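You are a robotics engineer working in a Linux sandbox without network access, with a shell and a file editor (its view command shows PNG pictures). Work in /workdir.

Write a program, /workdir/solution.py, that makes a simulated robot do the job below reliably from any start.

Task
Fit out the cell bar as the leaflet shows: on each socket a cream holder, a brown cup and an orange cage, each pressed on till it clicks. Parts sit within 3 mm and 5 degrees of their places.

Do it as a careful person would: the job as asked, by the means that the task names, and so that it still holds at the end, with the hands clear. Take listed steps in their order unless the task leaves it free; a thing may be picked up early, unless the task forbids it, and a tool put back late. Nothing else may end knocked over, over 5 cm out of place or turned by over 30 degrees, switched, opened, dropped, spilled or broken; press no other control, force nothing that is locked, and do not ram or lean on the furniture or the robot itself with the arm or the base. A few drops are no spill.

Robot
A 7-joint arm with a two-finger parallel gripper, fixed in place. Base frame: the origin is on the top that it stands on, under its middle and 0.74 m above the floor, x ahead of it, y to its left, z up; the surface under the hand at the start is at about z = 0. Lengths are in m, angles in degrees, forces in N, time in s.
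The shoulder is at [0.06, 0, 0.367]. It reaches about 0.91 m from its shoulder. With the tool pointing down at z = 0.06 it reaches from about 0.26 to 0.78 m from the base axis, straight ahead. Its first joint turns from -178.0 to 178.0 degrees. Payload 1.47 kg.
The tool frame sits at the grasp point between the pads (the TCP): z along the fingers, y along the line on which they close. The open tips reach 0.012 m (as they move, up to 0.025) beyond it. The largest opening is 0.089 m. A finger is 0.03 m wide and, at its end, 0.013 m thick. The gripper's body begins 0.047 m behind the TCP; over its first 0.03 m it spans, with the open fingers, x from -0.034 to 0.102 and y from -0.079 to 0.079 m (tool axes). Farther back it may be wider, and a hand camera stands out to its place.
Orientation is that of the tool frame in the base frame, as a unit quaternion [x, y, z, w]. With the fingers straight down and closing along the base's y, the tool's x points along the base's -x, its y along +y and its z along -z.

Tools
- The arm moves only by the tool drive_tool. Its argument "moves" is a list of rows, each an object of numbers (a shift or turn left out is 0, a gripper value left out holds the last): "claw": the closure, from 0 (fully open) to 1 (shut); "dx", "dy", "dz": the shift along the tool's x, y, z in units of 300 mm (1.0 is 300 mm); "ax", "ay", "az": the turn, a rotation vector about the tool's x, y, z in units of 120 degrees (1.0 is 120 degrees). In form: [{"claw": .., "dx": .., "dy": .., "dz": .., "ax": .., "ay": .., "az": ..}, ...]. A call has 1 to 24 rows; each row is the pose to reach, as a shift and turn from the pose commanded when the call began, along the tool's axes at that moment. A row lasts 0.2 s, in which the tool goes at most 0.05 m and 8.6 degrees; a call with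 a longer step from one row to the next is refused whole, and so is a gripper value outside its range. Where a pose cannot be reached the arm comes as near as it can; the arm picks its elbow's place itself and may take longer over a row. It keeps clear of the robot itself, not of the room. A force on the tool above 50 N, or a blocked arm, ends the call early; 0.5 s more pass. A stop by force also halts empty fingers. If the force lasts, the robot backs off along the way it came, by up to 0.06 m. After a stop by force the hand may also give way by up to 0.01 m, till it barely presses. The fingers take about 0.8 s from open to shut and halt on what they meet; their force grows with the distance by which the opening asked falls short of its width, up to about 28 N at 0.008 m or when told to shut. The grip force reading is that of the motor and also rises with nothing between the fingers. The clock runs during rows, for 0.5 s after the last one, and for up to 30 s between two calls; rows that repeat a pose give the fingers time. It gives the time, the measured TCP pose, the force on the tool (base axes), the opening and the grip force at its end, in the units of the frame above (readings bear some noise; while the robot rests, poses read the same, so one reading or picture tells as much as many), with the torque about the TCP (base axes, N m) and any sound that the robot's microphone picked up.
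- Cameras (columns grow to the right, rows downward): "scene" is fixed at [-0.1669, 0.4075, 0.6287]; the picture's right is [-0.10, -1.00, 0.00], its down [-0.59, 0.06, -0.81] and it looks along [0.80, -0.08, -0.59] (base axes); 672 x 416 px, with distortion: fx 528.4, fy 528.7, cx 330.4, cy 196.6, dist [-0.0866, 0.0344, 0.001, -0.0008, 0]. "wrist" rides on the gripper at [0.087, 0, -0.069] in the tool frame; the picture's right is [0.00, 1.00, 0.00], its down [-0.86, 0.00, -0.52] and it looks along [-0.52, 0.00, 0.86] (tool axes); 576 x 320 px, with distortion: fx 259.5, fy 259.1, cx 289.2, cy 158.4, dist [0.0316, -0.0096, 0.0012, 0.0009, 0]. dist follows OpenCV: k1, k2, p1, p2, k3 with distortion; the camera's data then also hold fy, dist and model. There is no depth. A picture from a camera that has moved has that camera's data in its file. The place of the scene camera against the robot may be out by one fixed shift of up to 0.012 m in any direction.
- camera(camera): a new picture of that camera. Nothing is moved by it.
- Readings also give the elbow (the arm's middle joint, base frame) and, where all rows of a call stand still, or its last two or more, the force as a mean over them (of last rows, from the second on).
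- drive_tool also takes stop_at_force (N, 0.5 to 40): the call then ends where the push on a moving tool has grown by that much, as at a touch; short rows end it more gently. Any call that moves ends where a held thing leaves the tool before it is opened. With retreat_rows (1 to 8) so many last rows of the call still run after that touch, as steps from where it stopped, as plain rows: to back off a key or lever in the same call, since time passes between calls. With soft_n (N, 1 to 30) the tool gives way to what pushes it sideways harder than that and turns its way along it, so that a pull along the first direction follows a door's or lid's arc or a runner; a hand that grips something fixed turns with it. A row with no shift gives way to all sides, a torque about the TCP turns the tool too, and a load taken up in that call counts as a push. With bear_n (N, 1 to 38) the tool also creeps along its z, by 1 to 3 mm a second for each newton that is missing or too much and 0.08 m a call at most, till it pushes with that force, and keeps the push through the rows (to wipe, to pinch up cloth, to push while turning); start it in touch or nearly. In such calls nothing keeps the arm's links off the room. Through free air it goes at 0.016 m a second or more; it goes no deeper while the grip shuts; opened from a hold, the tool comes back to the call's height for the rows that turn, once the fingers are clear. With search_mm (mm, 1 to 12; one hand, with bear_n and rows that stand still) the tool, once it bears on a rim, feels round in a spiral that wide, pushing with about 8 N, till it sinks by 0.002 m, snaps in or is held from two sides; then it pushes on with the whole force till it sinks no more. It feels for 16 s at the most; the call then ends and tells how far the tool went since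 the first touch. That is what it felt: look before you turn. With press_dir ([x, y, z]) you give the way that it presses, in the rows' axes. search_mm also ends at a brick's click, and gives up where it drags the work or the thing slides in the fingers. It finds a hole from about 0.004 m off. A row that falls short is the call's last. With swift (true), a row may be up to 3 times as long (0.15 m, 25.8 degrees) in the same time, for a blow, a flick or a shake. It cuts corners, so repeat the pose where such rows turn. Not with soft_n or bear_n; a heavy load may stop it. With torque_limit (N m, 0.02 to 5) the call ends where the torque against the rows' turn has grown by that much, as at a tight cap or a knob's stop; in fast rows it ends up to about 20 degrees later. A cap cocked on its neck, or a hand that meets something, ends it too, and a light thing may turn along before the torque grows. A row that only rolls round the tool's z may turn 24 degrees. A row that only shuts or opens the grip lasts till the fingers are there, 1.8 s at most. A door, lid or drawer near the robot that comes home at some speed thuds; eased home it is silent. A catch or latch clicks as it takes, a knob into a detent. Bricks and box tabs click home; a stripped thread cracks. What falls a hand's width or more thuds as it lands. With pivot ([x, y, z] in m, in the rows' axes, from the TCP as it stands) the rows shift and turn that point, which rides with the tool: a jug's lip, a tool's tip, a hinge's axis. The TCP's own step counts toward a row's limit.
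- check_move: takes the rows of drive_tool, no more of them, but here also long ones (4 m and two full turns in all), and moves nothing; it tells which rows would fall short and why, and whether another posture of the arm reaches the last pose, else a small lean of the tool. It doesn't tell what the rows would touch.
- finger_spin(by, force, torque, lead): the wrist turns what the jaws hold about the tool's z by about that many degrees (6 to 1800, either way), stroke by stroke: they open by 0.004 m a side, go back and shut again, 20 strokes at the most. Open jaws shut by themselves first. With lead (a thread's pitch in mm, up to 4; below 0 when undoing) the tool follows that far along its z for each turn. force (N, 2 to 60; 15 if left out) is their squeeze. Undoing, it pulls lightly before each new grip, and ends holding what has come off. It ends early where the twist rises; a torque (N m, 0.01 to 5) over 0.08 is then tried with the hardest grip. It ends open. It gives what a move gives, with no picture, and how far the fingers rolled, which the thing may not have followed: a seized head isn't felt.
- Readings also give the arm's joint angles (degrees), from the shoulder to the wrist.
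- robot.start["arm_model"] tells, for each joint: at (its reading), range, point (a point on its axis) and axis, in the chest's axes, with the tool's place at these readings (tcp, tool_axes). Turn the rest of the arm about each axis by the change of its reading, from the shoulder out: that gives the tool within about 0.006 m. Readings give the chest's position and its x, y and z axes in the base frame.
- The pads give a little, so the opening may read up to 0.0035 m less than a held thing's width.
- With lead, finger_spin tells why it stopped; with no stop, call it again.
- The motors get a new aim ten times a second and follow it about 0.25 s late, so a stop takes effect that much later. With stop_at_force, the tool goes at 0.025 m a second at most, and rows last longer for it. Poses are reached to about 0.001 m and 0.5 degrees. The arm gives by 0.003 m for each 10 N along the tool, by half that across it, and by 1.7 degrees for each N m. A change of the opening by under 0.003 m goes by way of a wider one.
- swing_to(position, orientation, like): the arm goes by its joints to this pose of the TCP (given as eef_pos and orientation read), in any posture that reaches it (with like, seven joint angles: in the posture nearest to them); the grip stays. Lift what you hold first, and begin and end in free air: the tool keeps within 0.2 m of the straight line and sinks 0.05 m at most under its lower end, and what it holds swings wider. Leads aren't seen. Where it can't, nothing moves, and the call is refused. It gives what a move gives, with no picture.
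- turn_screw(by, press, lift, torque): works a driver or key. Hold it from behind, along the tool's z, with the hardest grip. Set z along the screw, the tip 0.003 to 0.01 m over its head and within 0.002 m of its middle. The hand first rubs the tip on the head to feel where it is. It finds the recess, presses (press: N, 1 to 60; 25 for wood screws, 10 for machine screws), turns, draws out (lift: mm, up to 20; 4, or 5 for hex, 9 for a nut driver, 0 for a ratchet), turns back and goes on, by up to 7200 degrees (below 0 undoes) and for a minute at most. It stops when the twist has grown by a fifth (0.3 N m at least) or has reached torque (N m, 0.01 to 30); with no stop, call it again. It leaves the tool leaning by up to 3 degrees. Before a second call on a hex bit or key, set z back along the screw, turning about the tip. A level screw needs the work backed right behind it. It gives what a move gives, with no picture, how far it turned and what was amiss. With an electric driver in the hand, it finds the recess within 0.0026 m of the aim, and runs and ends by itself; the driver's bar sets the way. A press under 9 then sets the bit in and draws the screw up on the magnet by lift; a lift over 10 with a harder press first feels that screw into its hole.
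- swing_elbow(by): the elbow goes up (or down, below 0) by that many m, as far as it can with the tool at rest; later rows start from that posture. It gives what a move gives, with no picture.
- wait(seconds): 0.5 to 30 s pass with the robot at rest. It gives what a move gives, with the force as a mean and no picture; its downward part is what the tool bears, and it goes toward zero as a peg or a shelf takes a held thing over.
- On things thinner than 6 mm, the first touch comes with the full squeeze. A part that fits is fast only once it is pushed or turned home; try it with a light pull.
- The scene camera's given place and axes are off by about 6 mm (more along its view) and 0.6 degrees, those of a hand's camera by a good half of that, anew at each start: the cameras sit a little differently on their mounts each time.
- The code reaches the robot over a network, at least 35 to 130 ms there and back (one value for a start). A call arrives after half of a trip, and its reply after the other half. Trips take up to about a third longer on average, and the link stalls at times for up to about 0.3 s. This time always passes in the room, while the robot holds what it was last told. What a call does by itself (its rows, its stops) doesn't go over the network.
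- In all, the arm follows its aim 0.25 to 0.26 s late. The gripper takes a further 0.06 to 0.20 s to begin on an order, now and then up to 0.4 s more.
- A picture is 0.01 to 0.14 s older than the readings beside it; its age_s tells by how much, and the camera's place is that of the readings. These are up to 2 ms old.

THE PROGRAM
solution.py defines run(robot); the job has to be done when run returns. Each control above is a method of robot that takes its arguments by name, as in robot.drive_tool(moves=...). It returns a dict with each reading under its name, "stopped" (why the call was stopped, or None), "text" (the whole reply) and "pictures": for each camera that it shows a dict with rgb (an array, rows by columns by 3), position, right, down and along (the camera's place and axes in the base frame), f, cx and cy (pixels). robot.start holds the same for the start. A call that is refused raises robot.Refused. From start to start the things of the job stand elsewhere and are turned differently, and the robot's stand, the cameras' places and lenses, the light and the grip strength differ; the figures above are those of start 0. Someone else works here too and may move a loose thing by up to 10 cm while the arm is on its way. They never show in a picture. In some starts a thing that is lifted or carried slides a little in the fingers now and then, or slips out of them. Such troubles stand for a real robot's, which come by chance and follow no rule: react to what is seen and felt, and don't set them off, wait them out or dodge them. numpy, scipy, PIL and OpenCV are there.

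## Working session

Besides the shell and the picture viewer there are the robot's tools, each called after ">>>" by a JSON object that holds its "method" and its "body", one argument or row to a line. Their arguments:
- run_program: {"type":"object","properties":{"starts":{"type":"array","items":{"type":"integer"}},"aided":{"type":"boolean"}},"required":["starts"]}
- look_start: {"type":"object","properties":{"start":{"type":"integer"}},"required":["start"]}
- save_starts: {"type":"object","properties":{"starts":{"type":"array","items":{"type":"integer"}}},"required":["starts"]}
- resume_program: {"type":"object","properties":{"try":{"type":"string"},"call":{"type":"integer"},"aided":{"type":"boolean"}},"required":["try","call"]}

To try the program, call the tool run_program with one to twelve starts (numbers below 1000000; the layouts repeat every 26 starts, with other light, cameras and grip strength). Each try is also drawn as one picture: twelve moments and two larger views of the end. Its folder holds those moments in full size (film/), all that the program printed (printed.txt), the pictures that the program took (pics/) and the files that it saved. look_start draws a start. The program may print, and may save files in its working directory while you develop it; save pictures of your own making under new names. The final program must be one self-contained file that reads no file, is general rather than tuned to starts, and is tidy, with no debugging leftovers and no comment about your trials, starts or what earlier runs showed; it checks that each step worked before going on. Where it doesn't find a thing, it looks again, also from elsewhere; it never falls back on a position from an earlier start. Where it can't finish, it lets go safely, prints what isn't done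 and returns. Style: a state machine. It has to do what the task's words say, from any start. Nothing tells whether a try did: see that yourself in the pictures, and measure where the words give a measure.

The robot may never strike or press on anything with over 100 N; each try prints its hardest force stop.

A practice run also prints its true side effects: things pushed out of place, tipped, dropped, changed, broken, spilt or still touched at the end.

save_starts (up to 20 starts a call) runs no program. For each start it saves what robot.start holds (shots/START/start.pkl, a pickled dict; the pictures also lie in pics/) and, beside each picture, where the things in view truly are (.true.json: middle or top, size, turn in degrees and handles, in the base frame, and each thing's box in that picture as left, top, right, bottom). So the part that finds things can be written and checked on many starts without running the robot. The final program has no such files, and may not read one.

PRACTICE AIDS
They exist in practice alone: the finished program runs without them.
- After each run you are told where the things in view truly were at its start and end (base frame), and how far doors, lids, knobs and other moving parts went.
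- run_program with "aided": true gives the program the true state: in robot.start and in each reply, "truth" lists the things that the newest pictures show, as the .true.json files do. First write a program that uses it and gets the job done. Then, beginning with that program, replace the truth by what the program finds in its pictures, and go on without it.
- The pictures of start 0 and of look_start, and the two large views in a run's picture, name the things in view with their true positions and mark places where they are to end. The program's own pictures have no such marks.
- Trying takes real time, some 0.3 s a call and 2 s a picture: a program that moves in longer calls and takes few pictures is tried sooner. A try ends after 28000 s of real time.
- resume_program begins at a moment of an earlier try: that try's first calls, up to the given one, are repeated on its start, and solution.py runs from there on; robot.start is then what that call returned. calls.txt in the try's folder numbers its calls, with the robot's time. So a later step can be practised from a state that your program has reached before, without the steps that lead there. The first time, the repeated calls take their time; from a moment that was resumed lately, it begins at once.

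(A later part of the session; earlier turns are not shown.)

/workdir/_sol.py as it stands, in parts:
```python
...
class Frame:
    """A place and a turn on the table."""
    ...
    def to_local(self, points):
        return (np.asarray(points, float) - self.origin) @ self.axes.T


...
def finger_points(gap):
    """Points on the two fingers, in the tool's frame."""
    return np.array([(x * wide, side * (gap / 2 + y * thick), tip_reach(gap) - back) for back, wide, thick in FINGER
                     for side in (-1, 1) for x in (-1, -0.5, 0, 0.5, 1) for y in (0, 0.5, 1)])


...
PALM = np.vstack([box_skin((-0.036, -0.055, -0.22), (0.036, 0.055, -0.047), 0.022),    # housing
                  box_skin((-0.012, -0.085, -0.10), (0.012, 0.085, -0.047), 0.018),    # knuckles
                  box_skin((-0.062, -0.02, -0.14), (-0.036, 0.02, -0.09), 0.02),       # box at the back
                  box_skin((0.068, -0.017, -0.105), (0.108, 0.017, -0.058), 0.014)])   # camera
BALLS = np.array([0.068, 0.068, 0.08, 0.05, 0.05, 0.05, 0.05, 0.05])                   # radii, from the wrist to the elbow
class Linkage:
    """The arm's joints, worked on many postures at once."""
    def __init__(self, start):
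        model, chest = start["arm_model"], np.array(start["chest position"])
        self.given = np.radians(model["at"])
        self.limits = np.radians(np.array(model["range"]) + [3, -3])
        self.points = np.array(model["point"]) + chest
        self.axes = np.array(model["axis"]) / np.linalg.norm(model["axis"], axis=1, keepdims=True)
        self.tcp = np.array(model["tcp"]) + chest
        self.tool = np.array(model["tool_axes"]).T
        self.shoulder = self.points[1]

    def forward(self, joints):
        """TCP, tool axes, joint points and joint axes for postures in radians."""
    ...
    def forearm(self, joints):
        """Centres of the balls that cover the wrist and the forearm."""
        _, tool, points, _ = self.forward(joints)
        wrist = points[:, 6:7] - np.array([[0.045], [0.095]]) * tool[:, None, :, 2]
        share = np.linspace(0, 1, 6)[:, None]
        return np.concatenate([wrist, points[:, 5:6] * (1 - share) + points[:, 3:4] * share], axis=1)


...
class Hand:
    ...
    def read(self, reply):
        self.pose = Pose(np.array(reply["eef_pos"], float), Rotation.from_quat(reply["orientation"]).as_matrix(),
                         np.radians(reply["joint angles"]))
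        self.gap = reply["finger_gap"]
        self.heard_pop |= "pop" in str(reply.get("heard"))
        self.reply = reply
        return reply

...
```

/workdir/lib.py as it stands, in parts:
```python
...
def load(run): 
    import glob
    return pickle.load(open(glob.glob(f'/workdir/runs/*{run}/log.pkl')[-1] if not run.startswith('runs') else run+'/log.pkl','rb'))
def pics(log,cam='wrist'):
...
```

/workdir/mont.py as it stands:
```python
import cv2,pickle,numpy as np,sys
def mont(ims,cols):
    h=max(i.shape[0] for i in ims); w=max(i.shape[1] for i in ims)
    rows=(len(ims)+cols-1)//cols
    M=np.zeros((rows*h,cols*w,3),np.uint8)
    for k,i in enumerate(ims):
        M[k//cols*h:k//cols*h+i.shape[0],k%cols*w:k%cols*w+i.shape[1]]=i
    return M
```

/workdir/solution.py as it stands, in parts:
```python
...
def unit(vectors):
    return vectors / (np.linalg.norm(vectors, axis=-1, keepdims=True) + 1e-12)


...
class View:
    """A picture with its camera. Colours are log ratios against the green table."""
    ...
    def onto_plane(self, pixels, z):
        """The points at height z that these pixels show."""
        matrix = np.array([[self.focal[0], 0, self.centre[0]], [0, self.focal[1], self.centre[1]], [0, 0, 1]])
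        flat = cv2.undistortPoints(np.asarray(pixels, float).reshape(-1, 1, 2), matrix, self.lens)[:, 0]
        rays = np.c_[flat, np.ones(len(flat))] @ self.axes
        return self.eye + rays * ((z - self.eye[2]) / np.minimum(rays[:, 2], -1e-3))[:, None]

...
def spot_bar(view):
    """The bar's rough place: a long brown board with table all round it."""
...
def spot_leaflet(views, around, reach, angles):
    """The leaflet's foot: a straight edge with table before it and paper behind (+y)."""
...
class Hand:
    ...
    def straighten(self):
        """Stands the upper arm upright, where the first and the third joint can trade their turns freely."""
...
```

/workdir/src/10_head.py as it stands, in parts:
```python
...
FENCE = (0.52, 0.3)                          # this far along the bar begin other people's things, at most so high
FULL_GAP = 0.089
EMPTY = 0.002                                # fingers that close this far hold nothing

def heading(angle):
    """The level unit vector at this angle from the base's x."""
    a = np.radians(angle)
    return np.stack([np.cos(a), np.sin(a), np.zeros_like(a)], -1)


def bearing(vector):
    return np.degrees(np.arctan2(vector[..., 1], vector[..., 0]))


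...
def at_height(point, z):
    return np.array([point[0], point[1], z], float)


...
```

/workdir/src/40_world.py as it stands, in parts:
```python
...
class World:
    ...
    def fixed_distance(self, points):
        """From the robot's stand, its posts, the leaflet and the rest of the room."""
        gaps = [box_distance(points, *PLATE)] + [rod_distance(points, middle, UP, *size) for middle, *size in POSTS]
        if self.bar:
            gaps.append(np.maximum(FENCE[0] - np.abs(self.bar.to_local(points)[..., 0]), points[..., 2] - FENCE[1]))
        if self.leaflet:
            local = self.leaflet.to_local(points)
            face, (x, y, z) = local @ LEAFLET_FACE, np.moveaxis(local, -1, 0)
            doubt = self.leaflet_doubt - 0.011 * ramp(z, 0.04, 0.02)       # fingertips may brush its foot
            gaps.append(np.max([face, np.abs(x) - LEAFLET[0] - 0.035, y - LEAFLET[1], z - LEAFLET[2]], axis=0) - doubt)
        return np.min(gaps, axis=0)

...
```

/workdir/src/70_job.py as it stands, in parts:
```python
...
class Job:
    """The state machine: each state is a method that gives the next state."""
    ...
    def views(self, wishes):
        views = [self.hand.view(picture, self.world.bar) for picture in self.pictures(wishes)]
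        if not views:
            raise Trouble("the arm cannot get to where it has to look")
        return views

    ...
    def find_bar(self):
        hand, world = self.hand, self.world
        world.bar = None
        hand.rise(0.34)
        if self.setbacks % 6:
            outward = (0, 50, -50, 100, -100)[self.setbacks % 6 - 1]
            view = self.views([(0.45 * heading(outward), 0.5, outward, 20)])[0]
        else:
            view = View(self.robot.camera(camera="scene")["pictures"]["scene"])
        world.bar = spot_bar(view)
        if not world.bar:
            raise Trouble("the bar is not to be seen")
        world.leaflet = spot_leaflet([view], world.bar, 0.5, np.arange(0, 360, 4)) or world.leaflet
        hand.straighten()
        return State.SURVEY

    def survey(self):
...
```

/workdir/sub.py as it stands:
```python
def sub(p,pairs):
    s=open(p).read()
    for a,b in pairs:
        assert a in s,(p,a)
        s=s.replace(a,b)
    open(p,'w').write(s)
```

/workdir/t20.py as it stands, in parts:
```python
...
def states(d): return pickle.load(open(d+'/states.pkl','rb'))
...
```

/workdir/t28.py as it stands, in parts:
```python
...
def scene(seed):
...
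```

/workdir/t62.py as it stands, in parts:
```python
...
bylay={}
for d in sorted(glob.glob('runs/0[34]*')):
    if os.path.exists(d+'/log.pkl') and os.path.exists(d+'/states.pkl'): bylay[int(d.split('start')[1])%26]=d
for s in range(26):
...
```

```bash
cd /workdir && cat > t63.py <<'E'
from lib import *
st=pickle.load(open('shots/21/start.pkl','rb')); lk=Linkage(st)
def body(j,gap=.089):
    p,a,_,_=lk.forward(j); pts=p[:,None]+np.vstack([PALM,finger_points(gap)])@a.transpose(0,2,1)
    return pts,lk.forearm(j)
j=np.radians([[-18.4,18.4,0.3,94.2,-1.0,109.1,1.6]])
pts,b=body(j); print('blocked pose: hand reaches %.3f, balls %.3f behind the bar'%(0.275-pts[...,1].min(),(0.275-b[0,:,1]+BALLS).max()))
for d in sorted(glob.glob('runs/0[34]*')):
    if not(os.path.exists(d+'/log.pkl') and os.path.exists(d+'/states.pkl')): continue
    log=load(d); S=pickle.load(open(d+'/states.pkl','rb'))
    if not S or not S[-1][4] or not S[-1][3]: continue
    bar=Frame(*S[-1][3]); sg=np.sign(bar.to_local(S[-1][4][0])[1]); lk=Linkage(log[0][2]) if 'arm_model' in log[0][2] else lk
    J=np.radians([r['joint angles'] for n,k,r in log if 'joint angles' in r])
    J=np.vstack([J[:-1]+s*(J[1:]-J[:-1]) for s in (0,.25,.5,.75)])
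    pts,b=body(J); m=max((sg*bar.to_local(pts)[...,1]).max(),(sg*bar.to_local(b)[...,1]+BALLS).max())
    print('%s %.2f'%(d[5:].replace('_start','/'),m),end='; ')
E
python t63.py
```

```text
blocked pose: hand reaches 0.501, balls 0.513 behind the bar
030/17 0.25; 030/24 0.30; 030/8 0.35; 031/16 0.32; 031/17 0.32; 032/19 0.36; 032/2 0.44; 033/2 0.29; 033/9 0.29; 035/17 0.41; 035/2 0.34; 036/1 0.39; 036/12 0.35; 036/4 0.44; 036/5 0.33; 037/74 0.27; 037/75 0.27; 037/76 0.26; 037/77 0.27; 037/78 0.32; 037/79 0.36; 037/80 0.42; 037/81 0.28; 037/83 0.34; 037/84 0.28; 037/85 0.22; 040/93 0.29; 042/100 0.26; 042/101 0.26; 042/102 0.40; 042/103 0.28; 042/104 0.32; 042/105 0.34; 042/106 0.25; 042/107 0.27; 042/108 0.38; 042/109 0.33; 042/98 0.34; 
```

```bash
cd /workdir && cat sub.py && PYTHONPATH=. python - <<'E'
from sub import sub
sub('src/10_head.py',[("""FULL_GAP = 0.089
""","""WALL = 0.495                                 # this far from the bar, behind the leaflet, the table meets the wall
FULL_GAP = 0.089
""")])
sub('src/40_world.py',[("""        if self.leaflet:
            local = self.leaflet.to_local(points)
""","""        if self.bar and self.leaflet:
            gaps.append(WALL - self.bar.to_local(points)[..., 1] * np.sign(self.bar.to_local(self.leaflet.origin)[1]))
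        if self.leaflet:
            local = self.leaflet.to_local(points)
""")])
sub('src/70_job.py',[("""            outward = (0, 50, -50, 100, -100)[self.setbacks % 6 - 1]
            view = self.views([(0.45 * heading(outward), 0.5, outward, 20)])[0]
""","""            below = at_height(self.robot.start["eef_pos"], 0)
            view = self.views([(below, 0.5, bearing(below) + (0, 75, -75, 150, -150)[self.setbacks % 6 - 1], 20)])[0]
""")])
E
diff -r src_v5 src; cat > exp/e11.py <<'E'


def run(robot):
    job = Job(robot)
    for k in range(1, 6):
        job.setbacks = k
        job.world.leaflet = None
        try:
            job.find_bar()
            w = job.world
            print(k, 'bar', w.bar.origin[:2].round(3), w.bar.angle, 'leaflet', w.leaflet and (w.leaflet.origin[:2].round(2), w.leaflet.angle), 'leant' in job.hand.reply['text'])
        except Trouble as t:
            print(k, t, np.round(job.hand.pose.position, 2))
E
cat src/*.py exp/e11.py > solution.py
```

```text
def sub(p,pairs):
    s=open(p).read()
    for a,b in pairs:
        assert a in s,(p,a)
        s=s.replace(a,b)
    open(p,'w').write(s)
diff -r src_v5/10_head.py src/10_head.py
58a59
> WALL = 0.495                                 # this far from the bar, behind the leaflet, the table meets the wall
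diff -r src_v5/40_world.py src/40_world.py
73a74,75
>         if self.bar and self.leaflet:
>             gaps.append(WALL - self.bar.to_local(points)[..., 1] * np.sign(self.bar.to_local(self.leaflet.origin)[1]))
diff -r src_v5/70_job.py src/70_job.py
97,98c97,98
<             outward = (0, 50, -50, 100, -100)[self.setbacks % 6 - 1]
<             view = self.views([(0.45 * heading(outward), 0.5, outward, 20)])[0]
---
>             below = at_height(self.robot.start["eef_pos"], 0)
>             view = self.views([(below, 0.5, bearing(below) + (0, 75, -75, 150, -150)[self.setbacks % 6 - 1], 20)])[0]
```

>>> {"method": "run_program", "body": {
  "starts": [4,1,7,15,3,19],
  "aided": true
}}

```text
start 4: the program ran to its end; ended at 26 s after 10 calls; force stops 0; side effects: none; picture: runs/044_start4/film.png
truly, at the start (base frame, m): cup holder middle [0.734, 0.254, 0.008], turned 170.0 degrees; cell cup middle [0.681, 0.326, 0.008], turned 153.0 degrees; queen cage middle [0.649, 0.369, 0.034], turned -97.0 degrees; cup holder middle [0.323, 0.211, 0.008], turned 130.0 degrees; cell cup middle [0.578, 0.113, 0.008], turned -76.0 degrees; queen cage middle [0.249, 0.183, 0.034], turned 63.0 degrees; cup holder middle [0.66, 0.162, 0.008], turned 159.0 degrees; cell cup middle [0.603, 0.349, 0.008], turned 171.0 degrees; queen cage middle [0.43, 0.186, 0.034], turned -122.0 degrees; cup holder middle [0.428, 0.36, 0.008], turned -105.0 degrees; cell cup middle [0.446, 0.109, 0.008], turned 80.0 degrees; queen cage middle [0.518, 0.19, 0.034], turned 94.0 degrees; cup holder middle [0.319, 0.365, 0.008], turned 5.0 degrees; cell cup middle [0.474, 0.204, 0.008], turned 75.0 degrees; queen cage middle [0.566, 0.182, 0.034], turned 162.0 degrees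; cell bar leaflet middle [0.552, -0.064, 0.133], turned -171.0 degrees
truly, at the end (base frame, m): cup holder middle [0.734, 0.254, 0.008], turned 170.0 degrees; cell cup middle [0.681, 0.326, 0.008], turned 153.0 degrees; queen cage middle [0.649, 0.369, 0.034], turned -97.0 degrees; cup holder middle [0.323, 0.211, 0.008], turned 130.0 degrees; cell cup middle [0.578, 0.113, 0.008], turned -76.0 degrees; queen cage middle [0.249, 0.183, 0.034], turned 63.0 degrees; cup holder middle [0.66, 0.162, 0.008], turned 159.0 degrees; cell cup middle [0.603, 0.349, 0.008], turned 171.0 degrees; queen cage middle [0.43, 0.186, 0.034], turned -122.0 degrees; cup holder middle [0.428, 0.36, 0.008], turned -105.0 degrees; cell cup middle [0.446, 0.109, 0.008], turned 80.0 degrees; queen cage middle [0.518, 0.19, 0.034], turned 94.0 degrees; cup holder middle [0.319, 0.365, 0.008], turned 5.0 degrees; cell cup middle [0.474, 0.204, 0.008], turned 75.0 degrees; queen cage middle [0.566, 0.182, 0.034], turned 162.0 degrees; cell bar leaflet middle [0.552, -0.064, 0.133], turned -171.0 degrees
1 the bar is not to be seen [ 0.5  -0.08  0.39]
2 the bar is not to be seen [ 0.47 -0.03  0.4 ]
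3 the bar is not to be seen [ 0.46 -0.11  0.39]
4 the bar is not to be seen [ 0.43 -0.04  0.4 ]
5 the bar is not to be seen [ 0.42 -0.08  0.4 ]

start 1: the program ran to its end; ended at 1 s after 1 calls; force stops 0; side effects: none; picture: runs/044_start1/film.png
truly, at the start (base frame, m): cup holder middle [0.727, 0.408, 0.008], turned -29.0 degrees; cell cup middle [0.504, 0.346, 0.008], turned -90.0 degrees; queen cage middle [0.575, 0.421, 0.034], turned -47.0 degrees; cup holder middle [0.712, 0.223, 0.008], turned -45.0 degrees; cell cup middle [0.694, 0.358, 0.008], turned -71.0 degrees; queen cage middle [0.477, 0.176, 0.034], turned -67.0 degrees; cup holder middle [0.536, 0.195, 0.008], turned 75.0 degrees; cell cup middle [0.552, 0.362, 0.008], turned 153.0 degrees; queen cage middle [0.776, 0.253, 0.034], turned 101.0 degrees; cup holder middle [0.625, 0.203, 0.008], turned -37.0 degrees; cell cup middle [0.514, 0.379, 0.008], turned 39.0 degrees; queen cage middle [0.347, 0.165, 0.034], turned 172.0 degrees; cell cup middle [0.418, 0.39, 0.008], turned 80.0 degrees; queen cage middle [0.358, 0.409, 0.034], turned -47.0 degrees; cell bar leaflet middle [0.401, -0.032, 0.133], turned -166.0 degrees
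truly, at the end (base frame, m): cup holder middle [0.727, 0.408, 0.008], turned -29.0 degrees; cell cup middle [0.504, 0.346, 0.008], turned -90.0 degrees; queen cage middle [0.575, 0.421, 0.034], turned -47.0 degrees; cup holder middle [0.712, 0.223, 0.008], turned -45.0 degrees; cell cup middle [0.694, 0.358, 0.008], turned -71.0 degrees; queen cage middle [0.477, 0.176, 0.034], turned -67.0 degrees; cup holder middle [0.536, 0.195, 0.008], turned 75.0 degrees; cell cup middle [0.552, 0.362, 0.008], turned 153.0 degrees; queen cage middle [0.776, 0.253, 0.034], turned 101.0 degrees; cup holder middle [0.625, 0.203, 0.008], turned -37.0 degrees; cell cup middle [0.514, 0.379, 0.008], turned 39.0 degrees; queen cage middle [0.347, 0.165, 0.034], turned 172.0 degrees; cell cup middle [0.418, 0.39, 0.008], turned 80.0 degrees; queen cage middle [0.358, 0.409, 0.034], turned -47.0 degrees; cell bar leaflet middle [0.401, -0.032, 0.133], turned -166.0 degrees
1 the arm cannot get to where it has to look [ 0.46 -0.02  0.34]
2 the arm cannot get to where it has to look [ 0.46 -0.02  0.34]
3 the arm cannot get to where it has to look [ 0.46 -0.02  0.34]
4 the arm cannot get to where it has to look [ 0.46 -0.02  0.34]
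5 the arm cannot get to where it has to look [ 0.46 -0.02  0.34]

start 7: the program ran to its end; ended at 28 s after 11 calls; force stops 0; side effects: none; picture: runs/044_start7/film.png
truly, at the start (base frame, m): cup holder middle [0.629, 0.089, 0.008], turned -30.0 degrees; cell cup middle [0.431, -0.054, 0.008], turned -35.0 degrees; queen cage middle [0.445, 0.17, 0.034], turned -166.0 degrees; cup holder middle [0.595, 0.215, 0.008], turned -54.0 degrees; cell cup middle [0.669, 0.092, 0.008], turned -100.0 degrees; queen cage middle [0.372, -0.01, 0.034], turned -177.0 degrees; cup holder middle [0.477, 0.228, 0.008], turned -175.0 degrees; cell cup middle [0.589, 0.169, 0.008], turned 86.0 degrees; queen cage middle [0.473, -0.028, 0.034], turned -122.0 degrees; cup holder middle [0.175, 0.252, 0.008], turned 149.0 degrees; cell cup middle [0.304, 0.205, 0.008], turned -118.0 degrees; queen cage middle [0.565, -0.079, 0.034], turned -105.0 degrees; cup holder middle [0.535, 0.154, 0.008], turned -173.0 degrees; cell cup middle [0.16, 0.036, 0.008], turned 10.0 degrees; queen cage middle [0.358, -0.063, 0.034], turned 159.0 degrees; cell bar leaflet middle [0.442, -0.266, 0.133], turned -166.0 degrees
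truly, at the end (base frame, m): cup holder middle [0.629, 0.089, 0.008], turned -30.0 degrees; cell cup middle [0.431, -0.054, 0.008], turned -35.0 degrees; queen cage middle [0.445, 0.17, 0.034], turned -166.0 degrees; cup holder middle [0.595, 0.215, 0.008], turned -54.0 degrees; cell cup middle [0.669, 0.092, 0.008], turned -100.0 degrees; queen cage middle [0.372, -0.01, 0.034], turned -177.0 degrees; cup holder middle [0.477, 0.228, 0.008], turned -175.0 degrees; cell cup middle [0.589, 0.169, 0.008], turned 86.0 degrees; queen cage middle [0.473, -0.028, 0.034], turned -122.0 degrees; cup holder middle [0.175, 0.252, 0.008], turned 149.0 degrees; cell cup middle [0.304, 0.205, 0.008], turned -118.0 degrees; queen cage middle [0.565, -0.079, 0.034], turned -105.0 degrees; cup holder middle [0.535, 0.154, 0.008], turned -173.0 degrees; cell cup middle [0.16, 0.036, 0.008], turned 10.0 degrees; queen cage middle [0.358, -0.063, 0.034], turned 159.0 degrees; cell bar leaflet middle [0.442, -0.266, 0.133], turned -166.0 degrees
1 the bar is not to be seen [ 0.52 -0.25  0.4 ]
2 bar [0.39 0.07] 177.0 leaflet (array([ 0.69, -0.22]), 123.0) False
3 the bar is not to be seen [ 0.47 -0.27  0.4 ]
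4 the bar is not to be seen [ 0.46 -0.2   0.39]
5 bar [0.39  0.075] 3.0 leaflet (array([ 0.44, -0.16]), 194.0) False

start 15: the program ran to its end; ended at 28 s after 11 calls; force stops 0; side effects: none; picture: runs/044_start15/film.png
truly, at the start (base frame, m): cup holder middle [0.416, -0.106, 0.008], turned 111.0 degrees; cell cup middle [0.437, 0.128, 0.008], turned -47.0 degrees; queen cage middle [0.498, 0.124, 0.034], turned 163.0 degrees; cup holder middle [0.291, 0.121, 0.008], turned 39.0 degrees; cell cup middle [0.383, 0.105, 0.008], turned 100.0 degrees; queen cage middle [0.362, -0.097, 0.034], turned -180.0 degrees; cup holder middle [0.239, 0.117, 0.008], turned 101.0 degrees; cell cup middle [0.255, -0.067, 0.008], turned -155.0 degrees; queen cage middle [0.309, 0.167, 0.034], turned -85.0 degrees; cup holder middle [0.552, 0.167, 0.008], turned 119.0 degrees; cell cup middle [0.306, 0.079, 0.008], turned -83.0 degrees; queen cage middle [0.207, -0.113, 0.034], turned 61.0 degrees; cup holder middle [0.576, 0.112, 0.008], turned -36.0 degrees; cell cup middle [0.205, 0.171, 0.008], turned -16.0 degrees; queen cage middle [0.169, -0.01, 0.034], turned -107.0 degrees
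truly, at the end (base frame, m): cup holder middle [0.416, -0.106, 0.008], turned 111.0 degrees; cell cup middle [0.437, 0.128, 0.008], turned -47.0 degrees; queen cage middle [0.498, 0.124, 0.034], turned 163.0 degrees; cup holder middle [0.291, 0.121, 0.008], turned 39.0 degrees; cell cup middle [0.383, 0.105, 0.008], turned 100.0 degrees; queen cage middle [0.362, -0.097, 0.034], turned -180.0 degrees; cup holder middle [0.239, 0.117, 0.008], turned 101.0 degrees; cell cup middle [0.255, -0.067, 0.008], turned -155.0 degrees; queen cage middle [0.309, 0.167, 0.034], turned -85.0 degrees; cup holder middle [0.552, 0.167, 0.008], turned 119.0 degrees; cell cup middle [0.306, 0.079, 0.008], turned -83.0 degrees; queen cage middle [0.207, -0.113, 0.034], turned 61.0 degrees; cup holder middle [0.576, 0.112, 0.008], turned -36.0 degrees; cell cup middle [0.205, 0.171, 0.008], turned -16.0 degrees; queen cage middle [0.169, -0.01, 0.034], turned -107.0 degrees
1 the bar is not to be seen [0.36 0.36 0.4 ]
2 the bar is not to be seen [0.31 0.37 0.4 ]
3 bar [0.33 0.03] 3.0 leaflet None False
4 bar [0.38 0.02] 177.0 leaflet None False
5 the bar is not to be seen [0.32 0.3  0.4 ]

start 3: the program ran to its end; ended at 28 s after 11 calls; force stops 0; side effects: none; picture: runs/044_start3/film.png
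truly, at the start (base frame, m): cup holder middle [0.38, -0.66, 0.008], turned -177.0 degrees; cell cup middle [0.135, -0.462, 0.008], turned -3.0 degrees; queen cage middle [0.097, -0.665, 0.034], turned -62.0 degrees; cup holder middle [0.335, -0.625, 0.008], turned -132.0 degrees; cell cup middle [0.239, -0.186, 0.008], turned -106.0 degrees; queen cage middle [0.317, -0.359, 0.034], turned 66.0 degrees; cup holder middle [0.347, -0.539, 0.008], turned -141.0 degrees; cell cup middle [0.263, -0.711, 0.008], turned 151.0 degrees; queen cage middle [0.201, -0.211, 0.034], turned -93.0 degrees; cup holder middle [0.36, -0.49, 0.008], turned -154.0 degrees; cell cup middle [0.098, -0.489, 0.008], turned -171.0 degrees; queen cage middle [0.071, -0.403, 0.034], turned 80.0 degrees; cup holder middle [0.095, -0.194, 0.008], turned 89.0 degrees; cell cup middle [0.31, -0.434, 0.008], turned -139.0 degrees; queen cage middle [0.389, -0.348, 0.034], turned -32.0 degrees; cell bar leaflet middle [-0.103, -0.406, 0.133], turned 89.0 degrees
truly, at the end (base frame, m): cup holder middle [0.38, -0.66, 0.008], turned -177.0 degrees; cell cup middle [0.135, -0.462, 0.008], turned -3.0 degrees; queen cage middle [0.097, -0.665, 0.034], turned -62.0 degrees; cup holder middle [0.335, -0.625, 0.008], turned -132.0 degrees; cell cup middle [0.239, -0.186, 0.008], turned -106.0 degrees; queen cage middle [0.317, -0.359, 0.034], turned 66.0 degrees; cup holder middle [0.347, -0.539, 0.008], turned -141.0 degrees; cell cup middle [0.263, -0.711, 0.008], turned 151.0 degrees; queen cage middle [0.201, -0.211, 0.034], turned -93.0 degrees; cup holder middle [0.36, -0.49, 0.008], turned -154.0 degrees; cell cup middle [0.098, -0.489, 0.008], turned -171.0 degrees; queen cage middle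 [0.071, -0.403, 0.034], turned 80.0 degrees; cup holder middle [0.095, -0.194, 0.008], turned 89.0 degrees; cell cup middle [0.31, -0.434, 0.008], turned -139.0 degrees; queen cage middle [0.389, -0.348, 0.034], turned -32.0 degrees; cell bar leaflet middle [-0.103, -0.406, 0.133], turned 89.0 degrees
1 the bar is not to be seen [ 0.   -0.57  0.4 ]
2 bar [ 0.225 -0.44 ] 87.0 leaflet (array([ 0.  , -0.42]), 85.0) False
3 bar [ 0.22  -0.445] 87.0 leaflet (array([-0.25, -0.3 ]), 268.0) False
4 bar [ 0.225 -0.495] 93.0 leaflet (array([-0.  , -0.42]), 88.0) False
5 bar [ 0.215 -0.44 ] 87.0 leaflet (array([-0.  , -0.43]), 88.0) False

start 19: the program ran to its end; ended at 30 s after 11 calls; force stops 0; side effects: none; picture: runs/044_start19/film.png
truly, at the start (base frame, m): cup holder middle [0.234, 0.538, 0.008], turned 73.0 degrees; cell cup middle [0.312, 0.704, 0.008], turned -139.0 degrees; queen cage middle [0.316, 0.456, 0.034], turned 53.0 degrees; cup holder middle [0.009, 0.381, 0.008], turned -116.0 degrees; cell cup middle [-0.024, 0.54, 0.008], turned 9.0 degrees; queen cage middle [0.388, 0.541, 0.034], turned -137.0 degrees; cup holder middle [0.093, 0.296, 0.008], turned 88.0 degrees; cell cup middle [0.007, 0.551, 0.008], turned 41.0 degrees; queen cage middle [0.344, 0.731, 0.034], turned -110.0 degrees; cup holder middle [0.19, 0.448, 0.008], turned -70.0 degrees; cell cup middle [-0.015, 0.469, 0.008], turned 24.0 degrees; queen cage middle [0.368, 0.619, 0.034], turned -24.0 degrees; cup holder middle [0.138, 0.665, 0.008], turned -10.0 degrees; cell cup middle [0.145, 0.367, 0.008], turned 153.0 degrees; queen cage middle [0.065, 0.559, 0.034], turned -115.0 degrees; cell bar leaflet middle [0.43, 0.34, 0.133], turned -125.0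 degrees
truly, at the end (base frame, m): cup holder middle [0.234, 0.538, 0.008], turned 73.0 degrees; cell cup middle [0.312, 0.704, 0.008], turned -139.0 degrees; queen cage middle [0.316, 0.456, 0.034], turned 53.0 degrees; cup holder middle [0.009, 0.381, 0.008], turned -116.0 degrees; cell cup middle [-0.024, 0.54, 0.008], turned 9.0 degrees; queen cage middle [0.388, 0.541, 0.034], turned -137.0 degrees; cup holder middle [0.093, 0.296, 0.008], turned 88.0 degrees; cell cup middle [0.007, 0.551, 0.008], turned 41.0 degrees; queen cage middle [0.344, 0.731, 0.034], turned -110.0 degrees; cup holder middle [0.19, 0.448, 0.008], turned -70.0 degrees; cell cup middle [-0.015, 0.469, 0.008], turned 24.0 degrees; queen cage middle [0.368, 0.619, 0.034], turned -24.0 degrees; cup holder middle [0.138, 0.665, 0.008], turned -10.0 degrees; cell cup middle [0.145, 0.367, 0.008], turned 153.0 degrees; queen cage middle [0.065, 0.559, 0.034], turned -115.0 degrees; cell bar leaflet middle [0.43, 0.34, 0.133], turned -125.0 degrees
1 bar [0.155 0.545] 45.0 leaflet (array([0.34, 0.37]), 235.0) False
2 bar [0.15 0.54] 45.0 leaflet (array([0.36, 0.4 ]), 235.0) False
3 bar [0.155 0.535] 39.0 leaflet (array([0.35, 0.41]), 234.0) False
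4 bar [0.12 0.51] 45.0 leaflet (array([0.35, 0.4 ]), 235.0) False
5 bar [0.155 0.54 ] 45.0 leaflet (array([0.33, 0.37]), 235.0) False
```

```bash
cd /workdir && cp final_v1.py solution.py && cat > t64.py <<'E'
from lib import *
L=pickle.load(open('layouts.pkl','rb'))
for s in list(range(26)):
    st=pickle.load(open(f'shots/{s}/start.pkl','rb'))
    bar,lf=Frame(*L[s%26][0]),Frame(*L[s%26][1]); sg=np.sign(bar.to_local(lf.origin)[1])
    v=View(st['pictures']['scene']); a=v.onto_plane(v.centre,0)[0]; l=bar.to_local(a)
    m=at_height(st['eef_pos'],0); e=bar.to_local(v.eye)
    print(s,'aim (%.2f, %.2f) r %.2f'%(l[0],sg*l[1],np.hypot(*a[:2])),'eye (%.2f, %.2f, %.2f)'%(e[0],sg*e[1],e[2]),'joints',np.round(st['joint angles']))
E
python t64.py
```

```text
0 aim (0.20, -0.05) r 0.76 eye (-0.66, -0.13, 0.63) joints [  50.   -7.    6.  119.    1.   68. -125.]
1 aim (-0.09, 0.02) r 0.47 eye (0.54, -0.41, 0.77) joints [  87.   58. -108.  130.   55.   82.  134.]
2 aim (-0.16, -0.00) r 0.18 eye (0.70, -0.22, 0.63) joints [-61. -15.  32. 127.   8.  65. 147.]
3 aim (0.10, 0.06) r 0.38 eye (-0.50, -0.56, 0.65) joints [-92.  12.  -4. 104.   1.  65.  83.]
4 aim (-0.21, 0.12) r 0.31 eye (0.49, -0.46, 0.65) joints [-97. -50.  65. 123.  44.  86. 133.]
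5 aim (-0.19, 0.07) r 0.20 eye (0.61, -0.36, 0.59) joints [ -90.   48.  110.  128.  -45.   78. -139.]
6 aim (-0.36, 0.08) r 0.82 eye (0.64, -0.46, 0.44) joints [-93. -51.  67. 126.  46.  83. 135.]
7 aim (-0.20, -0.01) r 0.20 eye (0.60, -0.57, 0.63) joints [-27.   7.  -2. 121.   0.  52. 151.]
8 aim (-0.05, 0.02) r 0.43 eye (0.58, -0.14, 0.69) joints [  32.   -3.    5.  132.    0.   51. -143.]
9 aim (-0.04, 0.01) r 0.41 eye (0.47, -0.36, 0.77) joints [  44.   -4.    7.  125.    1.   60. -130.]
10 aim (-0.17, -0.03) r 0.29 eye (0.62, -0.31, 0.71) joints [  74.  -27.  -50.  133.  -22.   67. -143.]
11 aim (-0.16, -0.04) r 0.29 eye (0.53, -0.27, 0.79) joints [  58.  -35.  -25.  141.  -15.   73. -138.]
12 aim (-0.15, -0.03) r 0.31 eye (0.73, -0.10, 0.57) joints [  52.  -13.    7.  137.    2.   56. -123.]
13 aim (-0.06, -0.05) r 0.39 eye (0.45, -0.44, 0.77) joints [  73.  -28.  -48.  132.  -22.   69. -143.]
14 aim (-0.09, -0.02) r 0.37 eye (0.63, -0.21, 0.70) joints [ -89.   46.  107.  124.  -45.   77. -143.]
15 aim (-0.13, -0.02) r 0.26 eye (0.62, -0.22, 0.71) joints [  44.   -3.    7.  130.    0.   54. -129.]
16 aim (-0.07, -0.04) r 0.27 eye (0.58, -0.12, 0.72) joints [  74.  -28.  -45.  129.  -20.   72. -141.]
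17 aim (-0.06, -0.04) r 0.33 eye (0.44, -0.31, 0.86) joints [-51. -12.  25. 131.   6.  60. 151.]
18 aim (-0.11, 0.05) r 0.34 eye (0.42, -0.57, 0.72) joints [-53. -14.  28. 128.   7.  65. 152.]
19 aim (0.10, 0.04) r 0.64 eye (-0.59, -0.16, 0.70) joints [  57.   -4.    6.  125.    0.   59. -118.]
20 aim (-0.19, -0.02) r 0.24 eye (0.70, -0.10, 0.64) joints [-31.   5.   4. 119.  -0.  56. 153.]
21 aim (0.18, 0.06) r 0.70 eye (-0.39, -0.60, 0.65) joints [  48.  -23.    7.  141.    3.   62. -127.]
22 aim (-0.02, 0.06) r 0.44 eye (0.43, -0.40, 0.80) joints [  76.  -54.  -54.  133.  -41.   88. -140.]
23 aim (-0.12, 0.03) r 0.27 eye (0.54, -0.44, 0.68) joints [  70.  -49.  -50.  137.  -36.   82. -142.]
24 aim (-0.14, -0.04) r 0.32 eye (0.55, -0.14, 0.78) joints [-104.  -54.   70.  128.   50.   81.  124.]
25 aim (-0.11, 0.10) r 0.34 eye (0.48, -0.49, 0.70) joints [  70.  -16.  -42.  128.  -12.   64. -146.]
```

```bash
cd /workdir && PYTHONPATH=. python - <<'E'
from sub import sub
sub('src/70_job.py',[("""        if self.setbacks % 6:
            below = at_height(self.robot.start["eef_pos"], 0)
            view = self.views([(below, 0.5, bearing(below) + (0, 75, -75, 150, -150)[self.setbacks % 6 - 1], 20)])[0]
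        else:
            view = View(self.robot.camera(camera="scene")["pictures"]["scene"])
""","""        view = View(self.robot.camera(camera="scene")["pictures"]["scene"])
        if self.setbacks % 6:         # look again with the hand, about where the scene camera points
            hand.straighten()
            target = 0.45 * unit(view.onto_plane(view.centre, 0)[0])
            view = self.views([(target, 0.5, bearing(target) + (0, 75, -75, 150, -150)[self.setbacks % 6 - 1], 20)])[0]
""")])
E
cat > exp/e11.py <<'E'


def run(robot):
    job = Job(robot)
    w, out = job.world, []
    for k in (1, 2, 3, 1):
        job.setbacks = k
        w.leaflet = None
        try:
            job.find_bar()
            out.append(f"{k}: {w.bar.origin[:2].round(2)} {w.bar.angle:.0f} {w.leaflet and w.leaflet.origin[:2].round(2)}")
        except Trouble as t:
            out.append(f"{k}: {t}")
    print(" | ".join(out))
    job.survey()
    print(w.bar, w.leaflet, len(w.parts))
E
cat src/*.py exp/e11.py > solution.py
```

```text
(no output)
```

>>> {"method": "run_program", "body": {
  "starts": [4,1,7,6,19],
  "aided": true
}}

```text
start 4: the program ran to its end; ended at 45 s after 29 calls; force stops 0; side effects: none; picture: runs/045_start4/film.png
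truly, at the start (base frame, m): cup holder middle [0.734, 0.254, 0.008], turned 170.0 degrees; cell cup middle [0.681, 0.326, 0.008], turned 153.0 degrees; queen cage middle [0.649, 0.369, 0.034], turned -97.0 degrees; cup holder middle [0.323, 0.211, 0.008], turned 130.0 degrees; cell cup middle [0.578, 0.113, 0.008], turned -76.0 degrees; queen cage middle [0.249, 0.183, 0.034], turned 63.0 degrees; cup holder middle [0.66, 0.162, 0.008], turned 159.0 degrees; cell cup middle [0.603, 0.349, 0.008], turned 171.0 degrees; queen cage middle [0.43, 0.186, 0.034], turned -122.0 degrees; cup holder middle [0.428, 0.36, 0.008], turned -105.0 degrees; cell cup middle [0.446, 0.109, 0.008], turned 80.0 degrees; queen cage middle [0.518, 0.19, 0.034], turned 94.0 degrees; cup holder middle [0.319, 0.365, 0.008], turned 5.0 degrees; cell cup middle [0.474, 0.204, 0.008], turned 75.0 degrees; queen cage middle [0.566, 0.182, 0.034], turned 162.0 degrees; cell bar leaflet middle [0.552, -0.064, 0.133], turned -171.0 degrees
truly, at the end (base frame, m): cup holder middle [0.734, 0.254, 0.008], turned 170.0 degrees; cell cup middle [0.681, 0.326, 0.008], turned 153.0 degrees; queen cage middle [0.649, 0.369, 0.034], turned -97.0 degrees; cup holder middle [0.323, 0.211, 0.008], turned 130.0 degrees; cell cup middle [0.578, 0.113, 0.008], turned -76.0 degrees; queen cage middle [0.249, 0.183, 0.034], turned 63.0 degrees; cup holder middle [0.66, 0.162, 0.008], turned 159.0 degrees; cell cup middle [0.603, 0.349, 0.008], turned 171.0 degrees; queen cage middle [0.43, 0.186, 0.034], turned -122.0 degrees; cup holder middle [0.428, 0.36, 0.008], turned -105.0 degrees; cell cup middle [0.446, 0.109, 0.008], turned 80.0 degrees; queen cage middle [0.518, 0.19, 0.034], turned 94.0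 degrees; cup holder middle [0.319, 0.365, 0.008], turned 5.0 degrees; cell cup middle [0.474, 0.204, 0.008], turned 75.0 degrees; queen cage middle [0.566, 0.182, 0.034], turned 162.0 degrees; cell bar leaflet middle [0.552, -0.064, 0.133], turned -171.0 degrees
1: [0.49 0.28] 177 [0.55 0.04] | 2: [0.49 0.28] 3 [0.52 0.03] | 3: [0.5  0.28] 177 [0.41 0.01] | 1: [0.49 0.28] 177 [0.55 0.04]
Frame(origin=array([0.49081002, 0.2751909 , 0.        ]), angle=np.float64(179.97546190953065)) Frame(origin=array([0.54209459, 0.03041788, 0.        ]), angle=189.0) 15

start 1: the program ran to its end; ended at 48 s after 30 calls; force stops 0; side effects: none; picture: runs/045_start1/film.png
truly, at the start (base frame, m): cup holder middle [0.727, 0.408, 0.008], turned -29.0 degrees; cell cup middle [0.504, 0.346, 0.008], turned -90.0 degrees; queen cage middle [0.575, 0.421, 0.034], turned -47.0 degrees; cup holder middle [0.712, 0.223, 0.008], turned -45.0 degrees; cell cup middle [0.694, 0.358, 0.008], turned -71.0 degrees; queen cage middle [0.477, 0.176, 0.034], turned -67.0 degrees; cup holder middle [0.536, 0.195, 0.008], turned 75.0 degrees; cell cup middle [0.552, 0.362, 0.008], turned 153.0 degrees; queen cage middle [0.776, 0.253, 0.034], turned 101.0 degrees; cup holder middle [0.625, 0.203, 0.008], turned -37.0 degrees; cell cup middle [0.514, 0.379, 0.008], turned 39.0 degrees; queen cage middle [0.347, 0.165, 0.034], turned 172.0 degrees; cell cup middle [0.418, 0.39, 0.008], turned 80.0 degrees; queen cage middle [0.358, 0.409, 0.034], turned -47.0 degrees; cell bar leaflet middle [0.401, -0.032, 0.133], turned -166.0 degrees
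truly, at the end (base frame, m): cup holder middle [0.727, 0.408, 0.008], turned -29.0 degrees; cell cup middle [0.504, 0.346, 0.008], turned -90.0 degrees; queen cage middle [0.575, 0.421, 0.034], turned -47.0 degrees; cup holder middle [0.712, 0.223, 0.008], turned -45.0 degrees; cell cup middle [0.694, 0.358, 0.008], turned -71.0 degrees; queen cage middle [0.477, 0.176, 0.034], turned -67.0 degrees; cup holder middle [0.536, 0.195, 0.008], turned 75.0 degrees; cell cup middle [0.552, 0.362, 0.008], turned 153.0 degrees; queen cage middle [0.776, 0.253, 0.034], turned 101.0 degrees; cup holder middle [0.625, 0.203, 0.008], turned -37.0 degrees; cell cup middle [0.514, 0.379, 0.008], turned 39.0 degrees; queen cage middle [0.347, 0.165, 0.034], turned 172.0 degrees; cup holder middle [0.31, 0.397, 0.008], turned -84.0 degrees; cell cup middle [0.418, 0.39, 0.008], turned 80.0 degrees; queen cage middle [0.358, 0.409, 0.034], turned -47.0 degrees; cell bar leaflet middle [0.401, -0.032, 0.133], turned -166.0 degrees
1: [0.49 0.28] 177 [0.37 0.07] | 2: [0.49 0.28] 3 [0.43 0.08] | 3: [0.49 0.28] 0 [0.36 0.06] | 1: [0.49 0.28] 177 [0.37 0.07]
Frame(origin=array([0.49039669, 0.27503572, 0.        ]), angle=np.float64(180.01720524826243)) Frame(origin=array([0.37555758, 0.05975859, 0.        ]), angle=194.0) 15

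start 7: the program crashed; ended at 23 s after 15 calls; force stops 0; side effects: none; picture: runs/045_start7/film.png
truly, at the start (base frame, m): cup holder middle [0.629, 0.089, 0.008], turned -30.0 degrees; cell cup middle [0.431, -0.054, 0.008], turned -35.0 degrees; queen cage middle [0.445, 0.17, 0.034], turned -166.0 degrees; cup holder middle [0.595, 0.215, 0.008], turned -54.0 degrees; cell cup middle [0.669, 0.092, 0.008], turned -100.0 degrees; queen cage middle [0.372, -0.01, 0.034], turned -177.0 degrees; cup holder middle [0.477, 0.228, 0.008], turned -175.0 degrees; cell cup middle [0.589, 0.169, 0.008], turned 86.0 degrees; queen cage middle [0.473, -0.028, 0.034], turned -122.0 degrees; cup holder middle [0.175, 0.252, 0.008], turned 149.0 degrees; cell cup middle [0.304, 0.205, 0.008], turned -118.0 degrees; queen cage middle [0.565, -0.079, 0.034], turned -105.0 degrees; cup holder middle [0.535, 0.154, 0.008], turned -173.0 degrees; cell cup middle [0.16, 0.036, 0.008], turned 10.0 degrees; queen cage middle [0.358, -0.063, 0.034], turned 159.0 degrees; cell bar leaflet middle [0.442, -0.266, 0.133], turned -166.0 degrees
truly, at the end (base frame, m): cup holder middle [0.629, 0.089, 0.008], turned -30.0 degrees; cell cup middle [0.431, -0.054, 0.008], turned -35.0 degrees; queen cage middle [0.445, 0.17, 0.034], turned -166.0 degrees; cup holder middle [0.595, 0.215, 0.008], turned -54.0 degrees; cell cup middle [0.669, 0.092, 0.008], turned -100.0 degrees; queen cage middle [0.372, -0.01, 0.034], turned -177.0 degrees; cup holder middle [0.477, 0.228, 0.008], turned -175.0 degrees; cell cup middle [0.589, 0.169, 0.008], turned 86.0 degrees; queen cage middle [0.473, -0.028, 0.034], turned -122.0 degrees; cup holder middle [0.175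, 0.252, 0.008], turned 149.0 degrees; cell cup middle [0.304, 0.205, 0.008], turned -118.0 degrees; queen cage middle [0.565, -0.079, 0.034], turned -105.0 degrees; cup holder middle [0.535, 0.154, 0.008], turned -173.0 degrees; cell cup middle [0.16, 0.036, 0.008], turned 10.0 degrees; queen cage middle [0.358, -0.063, 0.034], turned 159.0 degrees; cell bar leaflet middle [0.442, -0.266, 0.133], turned -166.0 degrees
1: [0.39 0.08] 177 [ 0.62 -0.09] | 2: [0.39 0.08] 177 [0.3  0.25] | 3: [0.39 0.08] 3 [0.42 0.26] | 1: [0.39 0.08] 0 [ 0.62 -0.09]
Traceback (most recent call last):
  File "solution.py", line 1618, in run
    job.survey()
    ~~~~~~~~~~^^
  File "solution.py", line 1360, in survey
    raise Trouble("the sockets are not to be seen")
<run_path>.Trouble: the sockets are not to be seen

start 6: the program ran to its end; ended at 47 s after 29 calls; force stops 0; side effects: none; picture: runs/045_start6/film.png
truly, at the start (base frame, m): cup holder middle [0.504, 0.123, 0.008], turned 72.0 degrees; cell cup middle [0.447, 0.296, 0.008], turned -104.0 degrees; queen cage middle [0.702, 0.346, 0.034], turned 158.0 degrees; cup holder middle [0.202, 0.215, 0.008], turned -87.0 degrees; cell cup middle [0.364, 0.353, 0.008], turned -167.0 degrees; queen cage middle [0.713, 0.186, 0.034], turned -140.0 degrees; cup holder middle [0.378, 0.173, 0.008], turned 165.0 degrees; cell cup middle [0.687, 0.089, 0.008], turned -109.0 degrees; queen cage middle [0.501, 0.344, 0.034], turned -142.0 degrees; cup holder middle [0.614, 0.361, 0.008], turned 91.0 degrees; cell cup middle [0.671, 0.202, 0.008], turned 177.0 degrees; queen cage middle [0.365, 0.119, 0.034], turned 157.0 degrees; cup holder middle [0.676, 0.294, 0.008], turned 35.0 degrees; cell cup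 middle [0.304, 0.115, 0.008], turned -20.0 degrees; queen cage middle [0.422, 0.34, 0.034], turned -54.0 degrees; cell bar leaflet middle [0.504, -0.113, 0.133], turned -179.0 degrees
truly, at the end (base frame, m): cup holder middle [0.504, 0.123, 0.008], turned 72.0 degrees; cell cup middle [0.447, 0.296, 0.008], turned -104.0 degrees; queen cage middle [0.702, 0.346, 0.034], turned 158.0 degrees; cup holder middle [0.202, 0.215, 0.008], turned -87.0 degrees; cell cup middle [0.364, 0.353, 0.008], turned -167.0 degrees; queen cage middle [0.713, 0.186, 0.034], turned -140.0 degrees; cup holder middle [0.378, 0.173, 0.008], turned 165.0 degrees; cell cup middle [0.687, 0.089, 0.008], turned -109.0 degrees; queen cage middle [0.501, 0.344, 0.034], turned -142.0 degrees; cup holder middle [0.614, 0.361, 0.008], turned 91.0 degrees; cell cup middle [0.671, 0.202, 0.008], turned 177.0 degrees; queen cage middle [0.365, 0.119, 0.034], turned 157.0 degrees; cup holder middle [0.676, 0.294, 0.008], turned 35.0 degrees; cell cup middle [0.304, 0.115, 0.008], turned -20.0 degrees; queen cage middle [0.422, 0.34, 0.034], turned -54.0 degrees; cell bar leaflet middle [0.504, -0.113, 0.133], turned -179.0 degrees
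1: [0.44 0.22] 3 [ 0.49 -0.02] | 2: [0.44 0.22] 0 [ 0.49 -0.02] | 3: [0.44 0.22] 177 [ 0.52 -0.01] | 1: [0.44 0.22] 3 [ 0.49 -0.02]
Frame(origin=array([0.44021521, 0.22501771, 0.        ]), angle=np.float64(0.09313232433614463)) Frame(origin=array([ 0.46977869, -0.02551424,  0.        ]), angle=180.0) 15

start 19: the program ran to its end; ended at 45 s after 29 calls; force stops 0; side effects: none; picture: runs/045_start19/film.png
truly, at the start (base frame, m): cup holder middle [0.234, 0.538, 0.008], turned 73.0 degrees; cell cup middle [0.312, 0.704, 0.008], turned -139.0 degrees; queen cage middle [0.316, 0.456, 0.034], turned 53.0 degrees; cup holder middle [0.009, 0.381, 0.008], turned -116.0 degrees; cell cup middle [-0.024, 0.54, 0.008], turned 9.0 degrees; queen cage middle [0.388, 0.541, 0.034], turned -137.0 degrees; cup holder middle [0.093, 0.296, 0.008], turned 88.0 degrees; cell cup middle [0.007, 0.551, 0.008], turned 41.0 degrees; queen cage middle [0.344, 0.731, 0.034], turned -110.0 degrees; cup holder middle [0.19, 0.448, 0.008], turned -70.0 degrees; cell cup middle [-0.015, 0.469, 0.008], turned 24.0 degrees; queen cage middle [0.368, 0.619, 0.034], turned -24.0 degrees; cup holder middle [0.138, 0.665, 0.008], turned -10.0 degrees; cell cup middle [0.145, 0.367, 0.008], turned 153.0 degrees; queen cage middle [0.065, 0.559, 0.034], turned -115.0 degrees; cell bar leaflet middle [0.43, 0.34, 0.133], turned -125.0 degrees
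truly, at the end (base frame, m): cup holder middle [0.234, 0.538, 0.008], turned 73.0 degrees; queen cage middle [0.316, 0.456, 0.034], turned 53.0 degrees; cup holder middle [0.009, 0.381, 0.008], turned -116.0 degrees; cell cup middle [-0.024, 0.54, 0.008], turned 9.0 degrees; queen cage middle [0.388, 0.541, 0.034], turned -137.0 degrees; cup holder middle [0.093, 0.296, 0.008], turned 88.0 degrees; cell cup middle [0.007, 0.551, 0.008], turned 41.0 degrees; cup holder middle [0.19, 0.448, 0.008], turned -70.0 degrees; cell cup middle [-0.015, 0.469, 0.008], turned 24.0 degrees; queen cage middle [0.368, 0.619, 0.034], turned -24.0 degrees; cup holder middle [0.138, 0.665, 0.008], turned -10.0 degrees; cell cup middle [0.145, 0.367, 0.008], turned 153.0 degrees; queen cage middle [0.065, 0.559, 0.034], turned -115.0 degrees; cell bar leaflet middle [0.43, 0.34, 0.133], turned -125.0 degrees
1: [0.15 0.54] 45 [0.35 0.38] | 2: [0.15 0.54] 45 [0.34 0.38] | 3: [0.16 0.54] 45 [0.34 0.38] | 1: [0.15 0.54] 45 [0.34 0.38]
Frame(origin=array([0.1510281 , 0.54079102, 0.        ]), angle=np.float64(45.09212422474707)) Frame(origin=array([0.34953347, 0.39320161, 0.        ]), angle=235.0) 15
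```

```bash
cd /workdir && PYTHONPATH=. python - <<'E'
from sub import sub
sub('src/70_job.py',[("""        view = View(self.robot.camera(camera="scene")["pictures"]["scene"])
        if self.setbacks % 6:         # look again with the hand, about where the scene camera points
            hand.straighten()
            target = 0.45 * unit(view.onto_plane(view.centre, 0)[0])
            view = self.views([(target, 0.5, bearing(target) + (0, 75, -75, 150, -150)[self.setbacks % 6 - 1], 20)])[0]
        world.bar = spot_bar(view)
""","""        view = scene = View(self.robot.camera(camera="scene")["pictures"]["scene"])
        if self.setbacks % 6:         # look again with the hand, about where the scene camera points
            hand.straighten()
            target = 0.45 * unit(scene.onto_plane(scene.centre, 0)[0])
            view = self.views([(target, 0.5, bearing(target) + (0, 75, -75, 150, -150)[self.setbacks % 6 - 1], 20)])[0]
        world.bar = spot_bar(view)
"""),("spot_leaflet([view], world.bar","spot_leaflet({scene, view}, world.bar")])
E
cat src/*.py exp/e11.py > solution.py; python - <<'E'
import cv2,glob,numpy as np
P=sorted(glob.glob('/workdir/runs/045_start7/pics/*.png')); print([p.split('/')[-1] for p in P])
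W=[cv2.imread(p) for p in P if 'wrist' in p][1:4]; S=cv2.imread([p for p in P if 'scene' in p][1])
cv2.imwrite('/workdir/v/a.png',np.vstack([np.hstack([cv2.resize(S,(576,320)),W[0]]),np.hstack(W[1:3])]))
E
```

```text
['000_scene.png', '000_wrist.png', '002_scene.png', '004_wrist.png', '005_scene.png', '007_wrist.png', '008_scene.png', '010_wrist.png', '011_scene.png', '013_wrist.png', '016_wrist.png']
```

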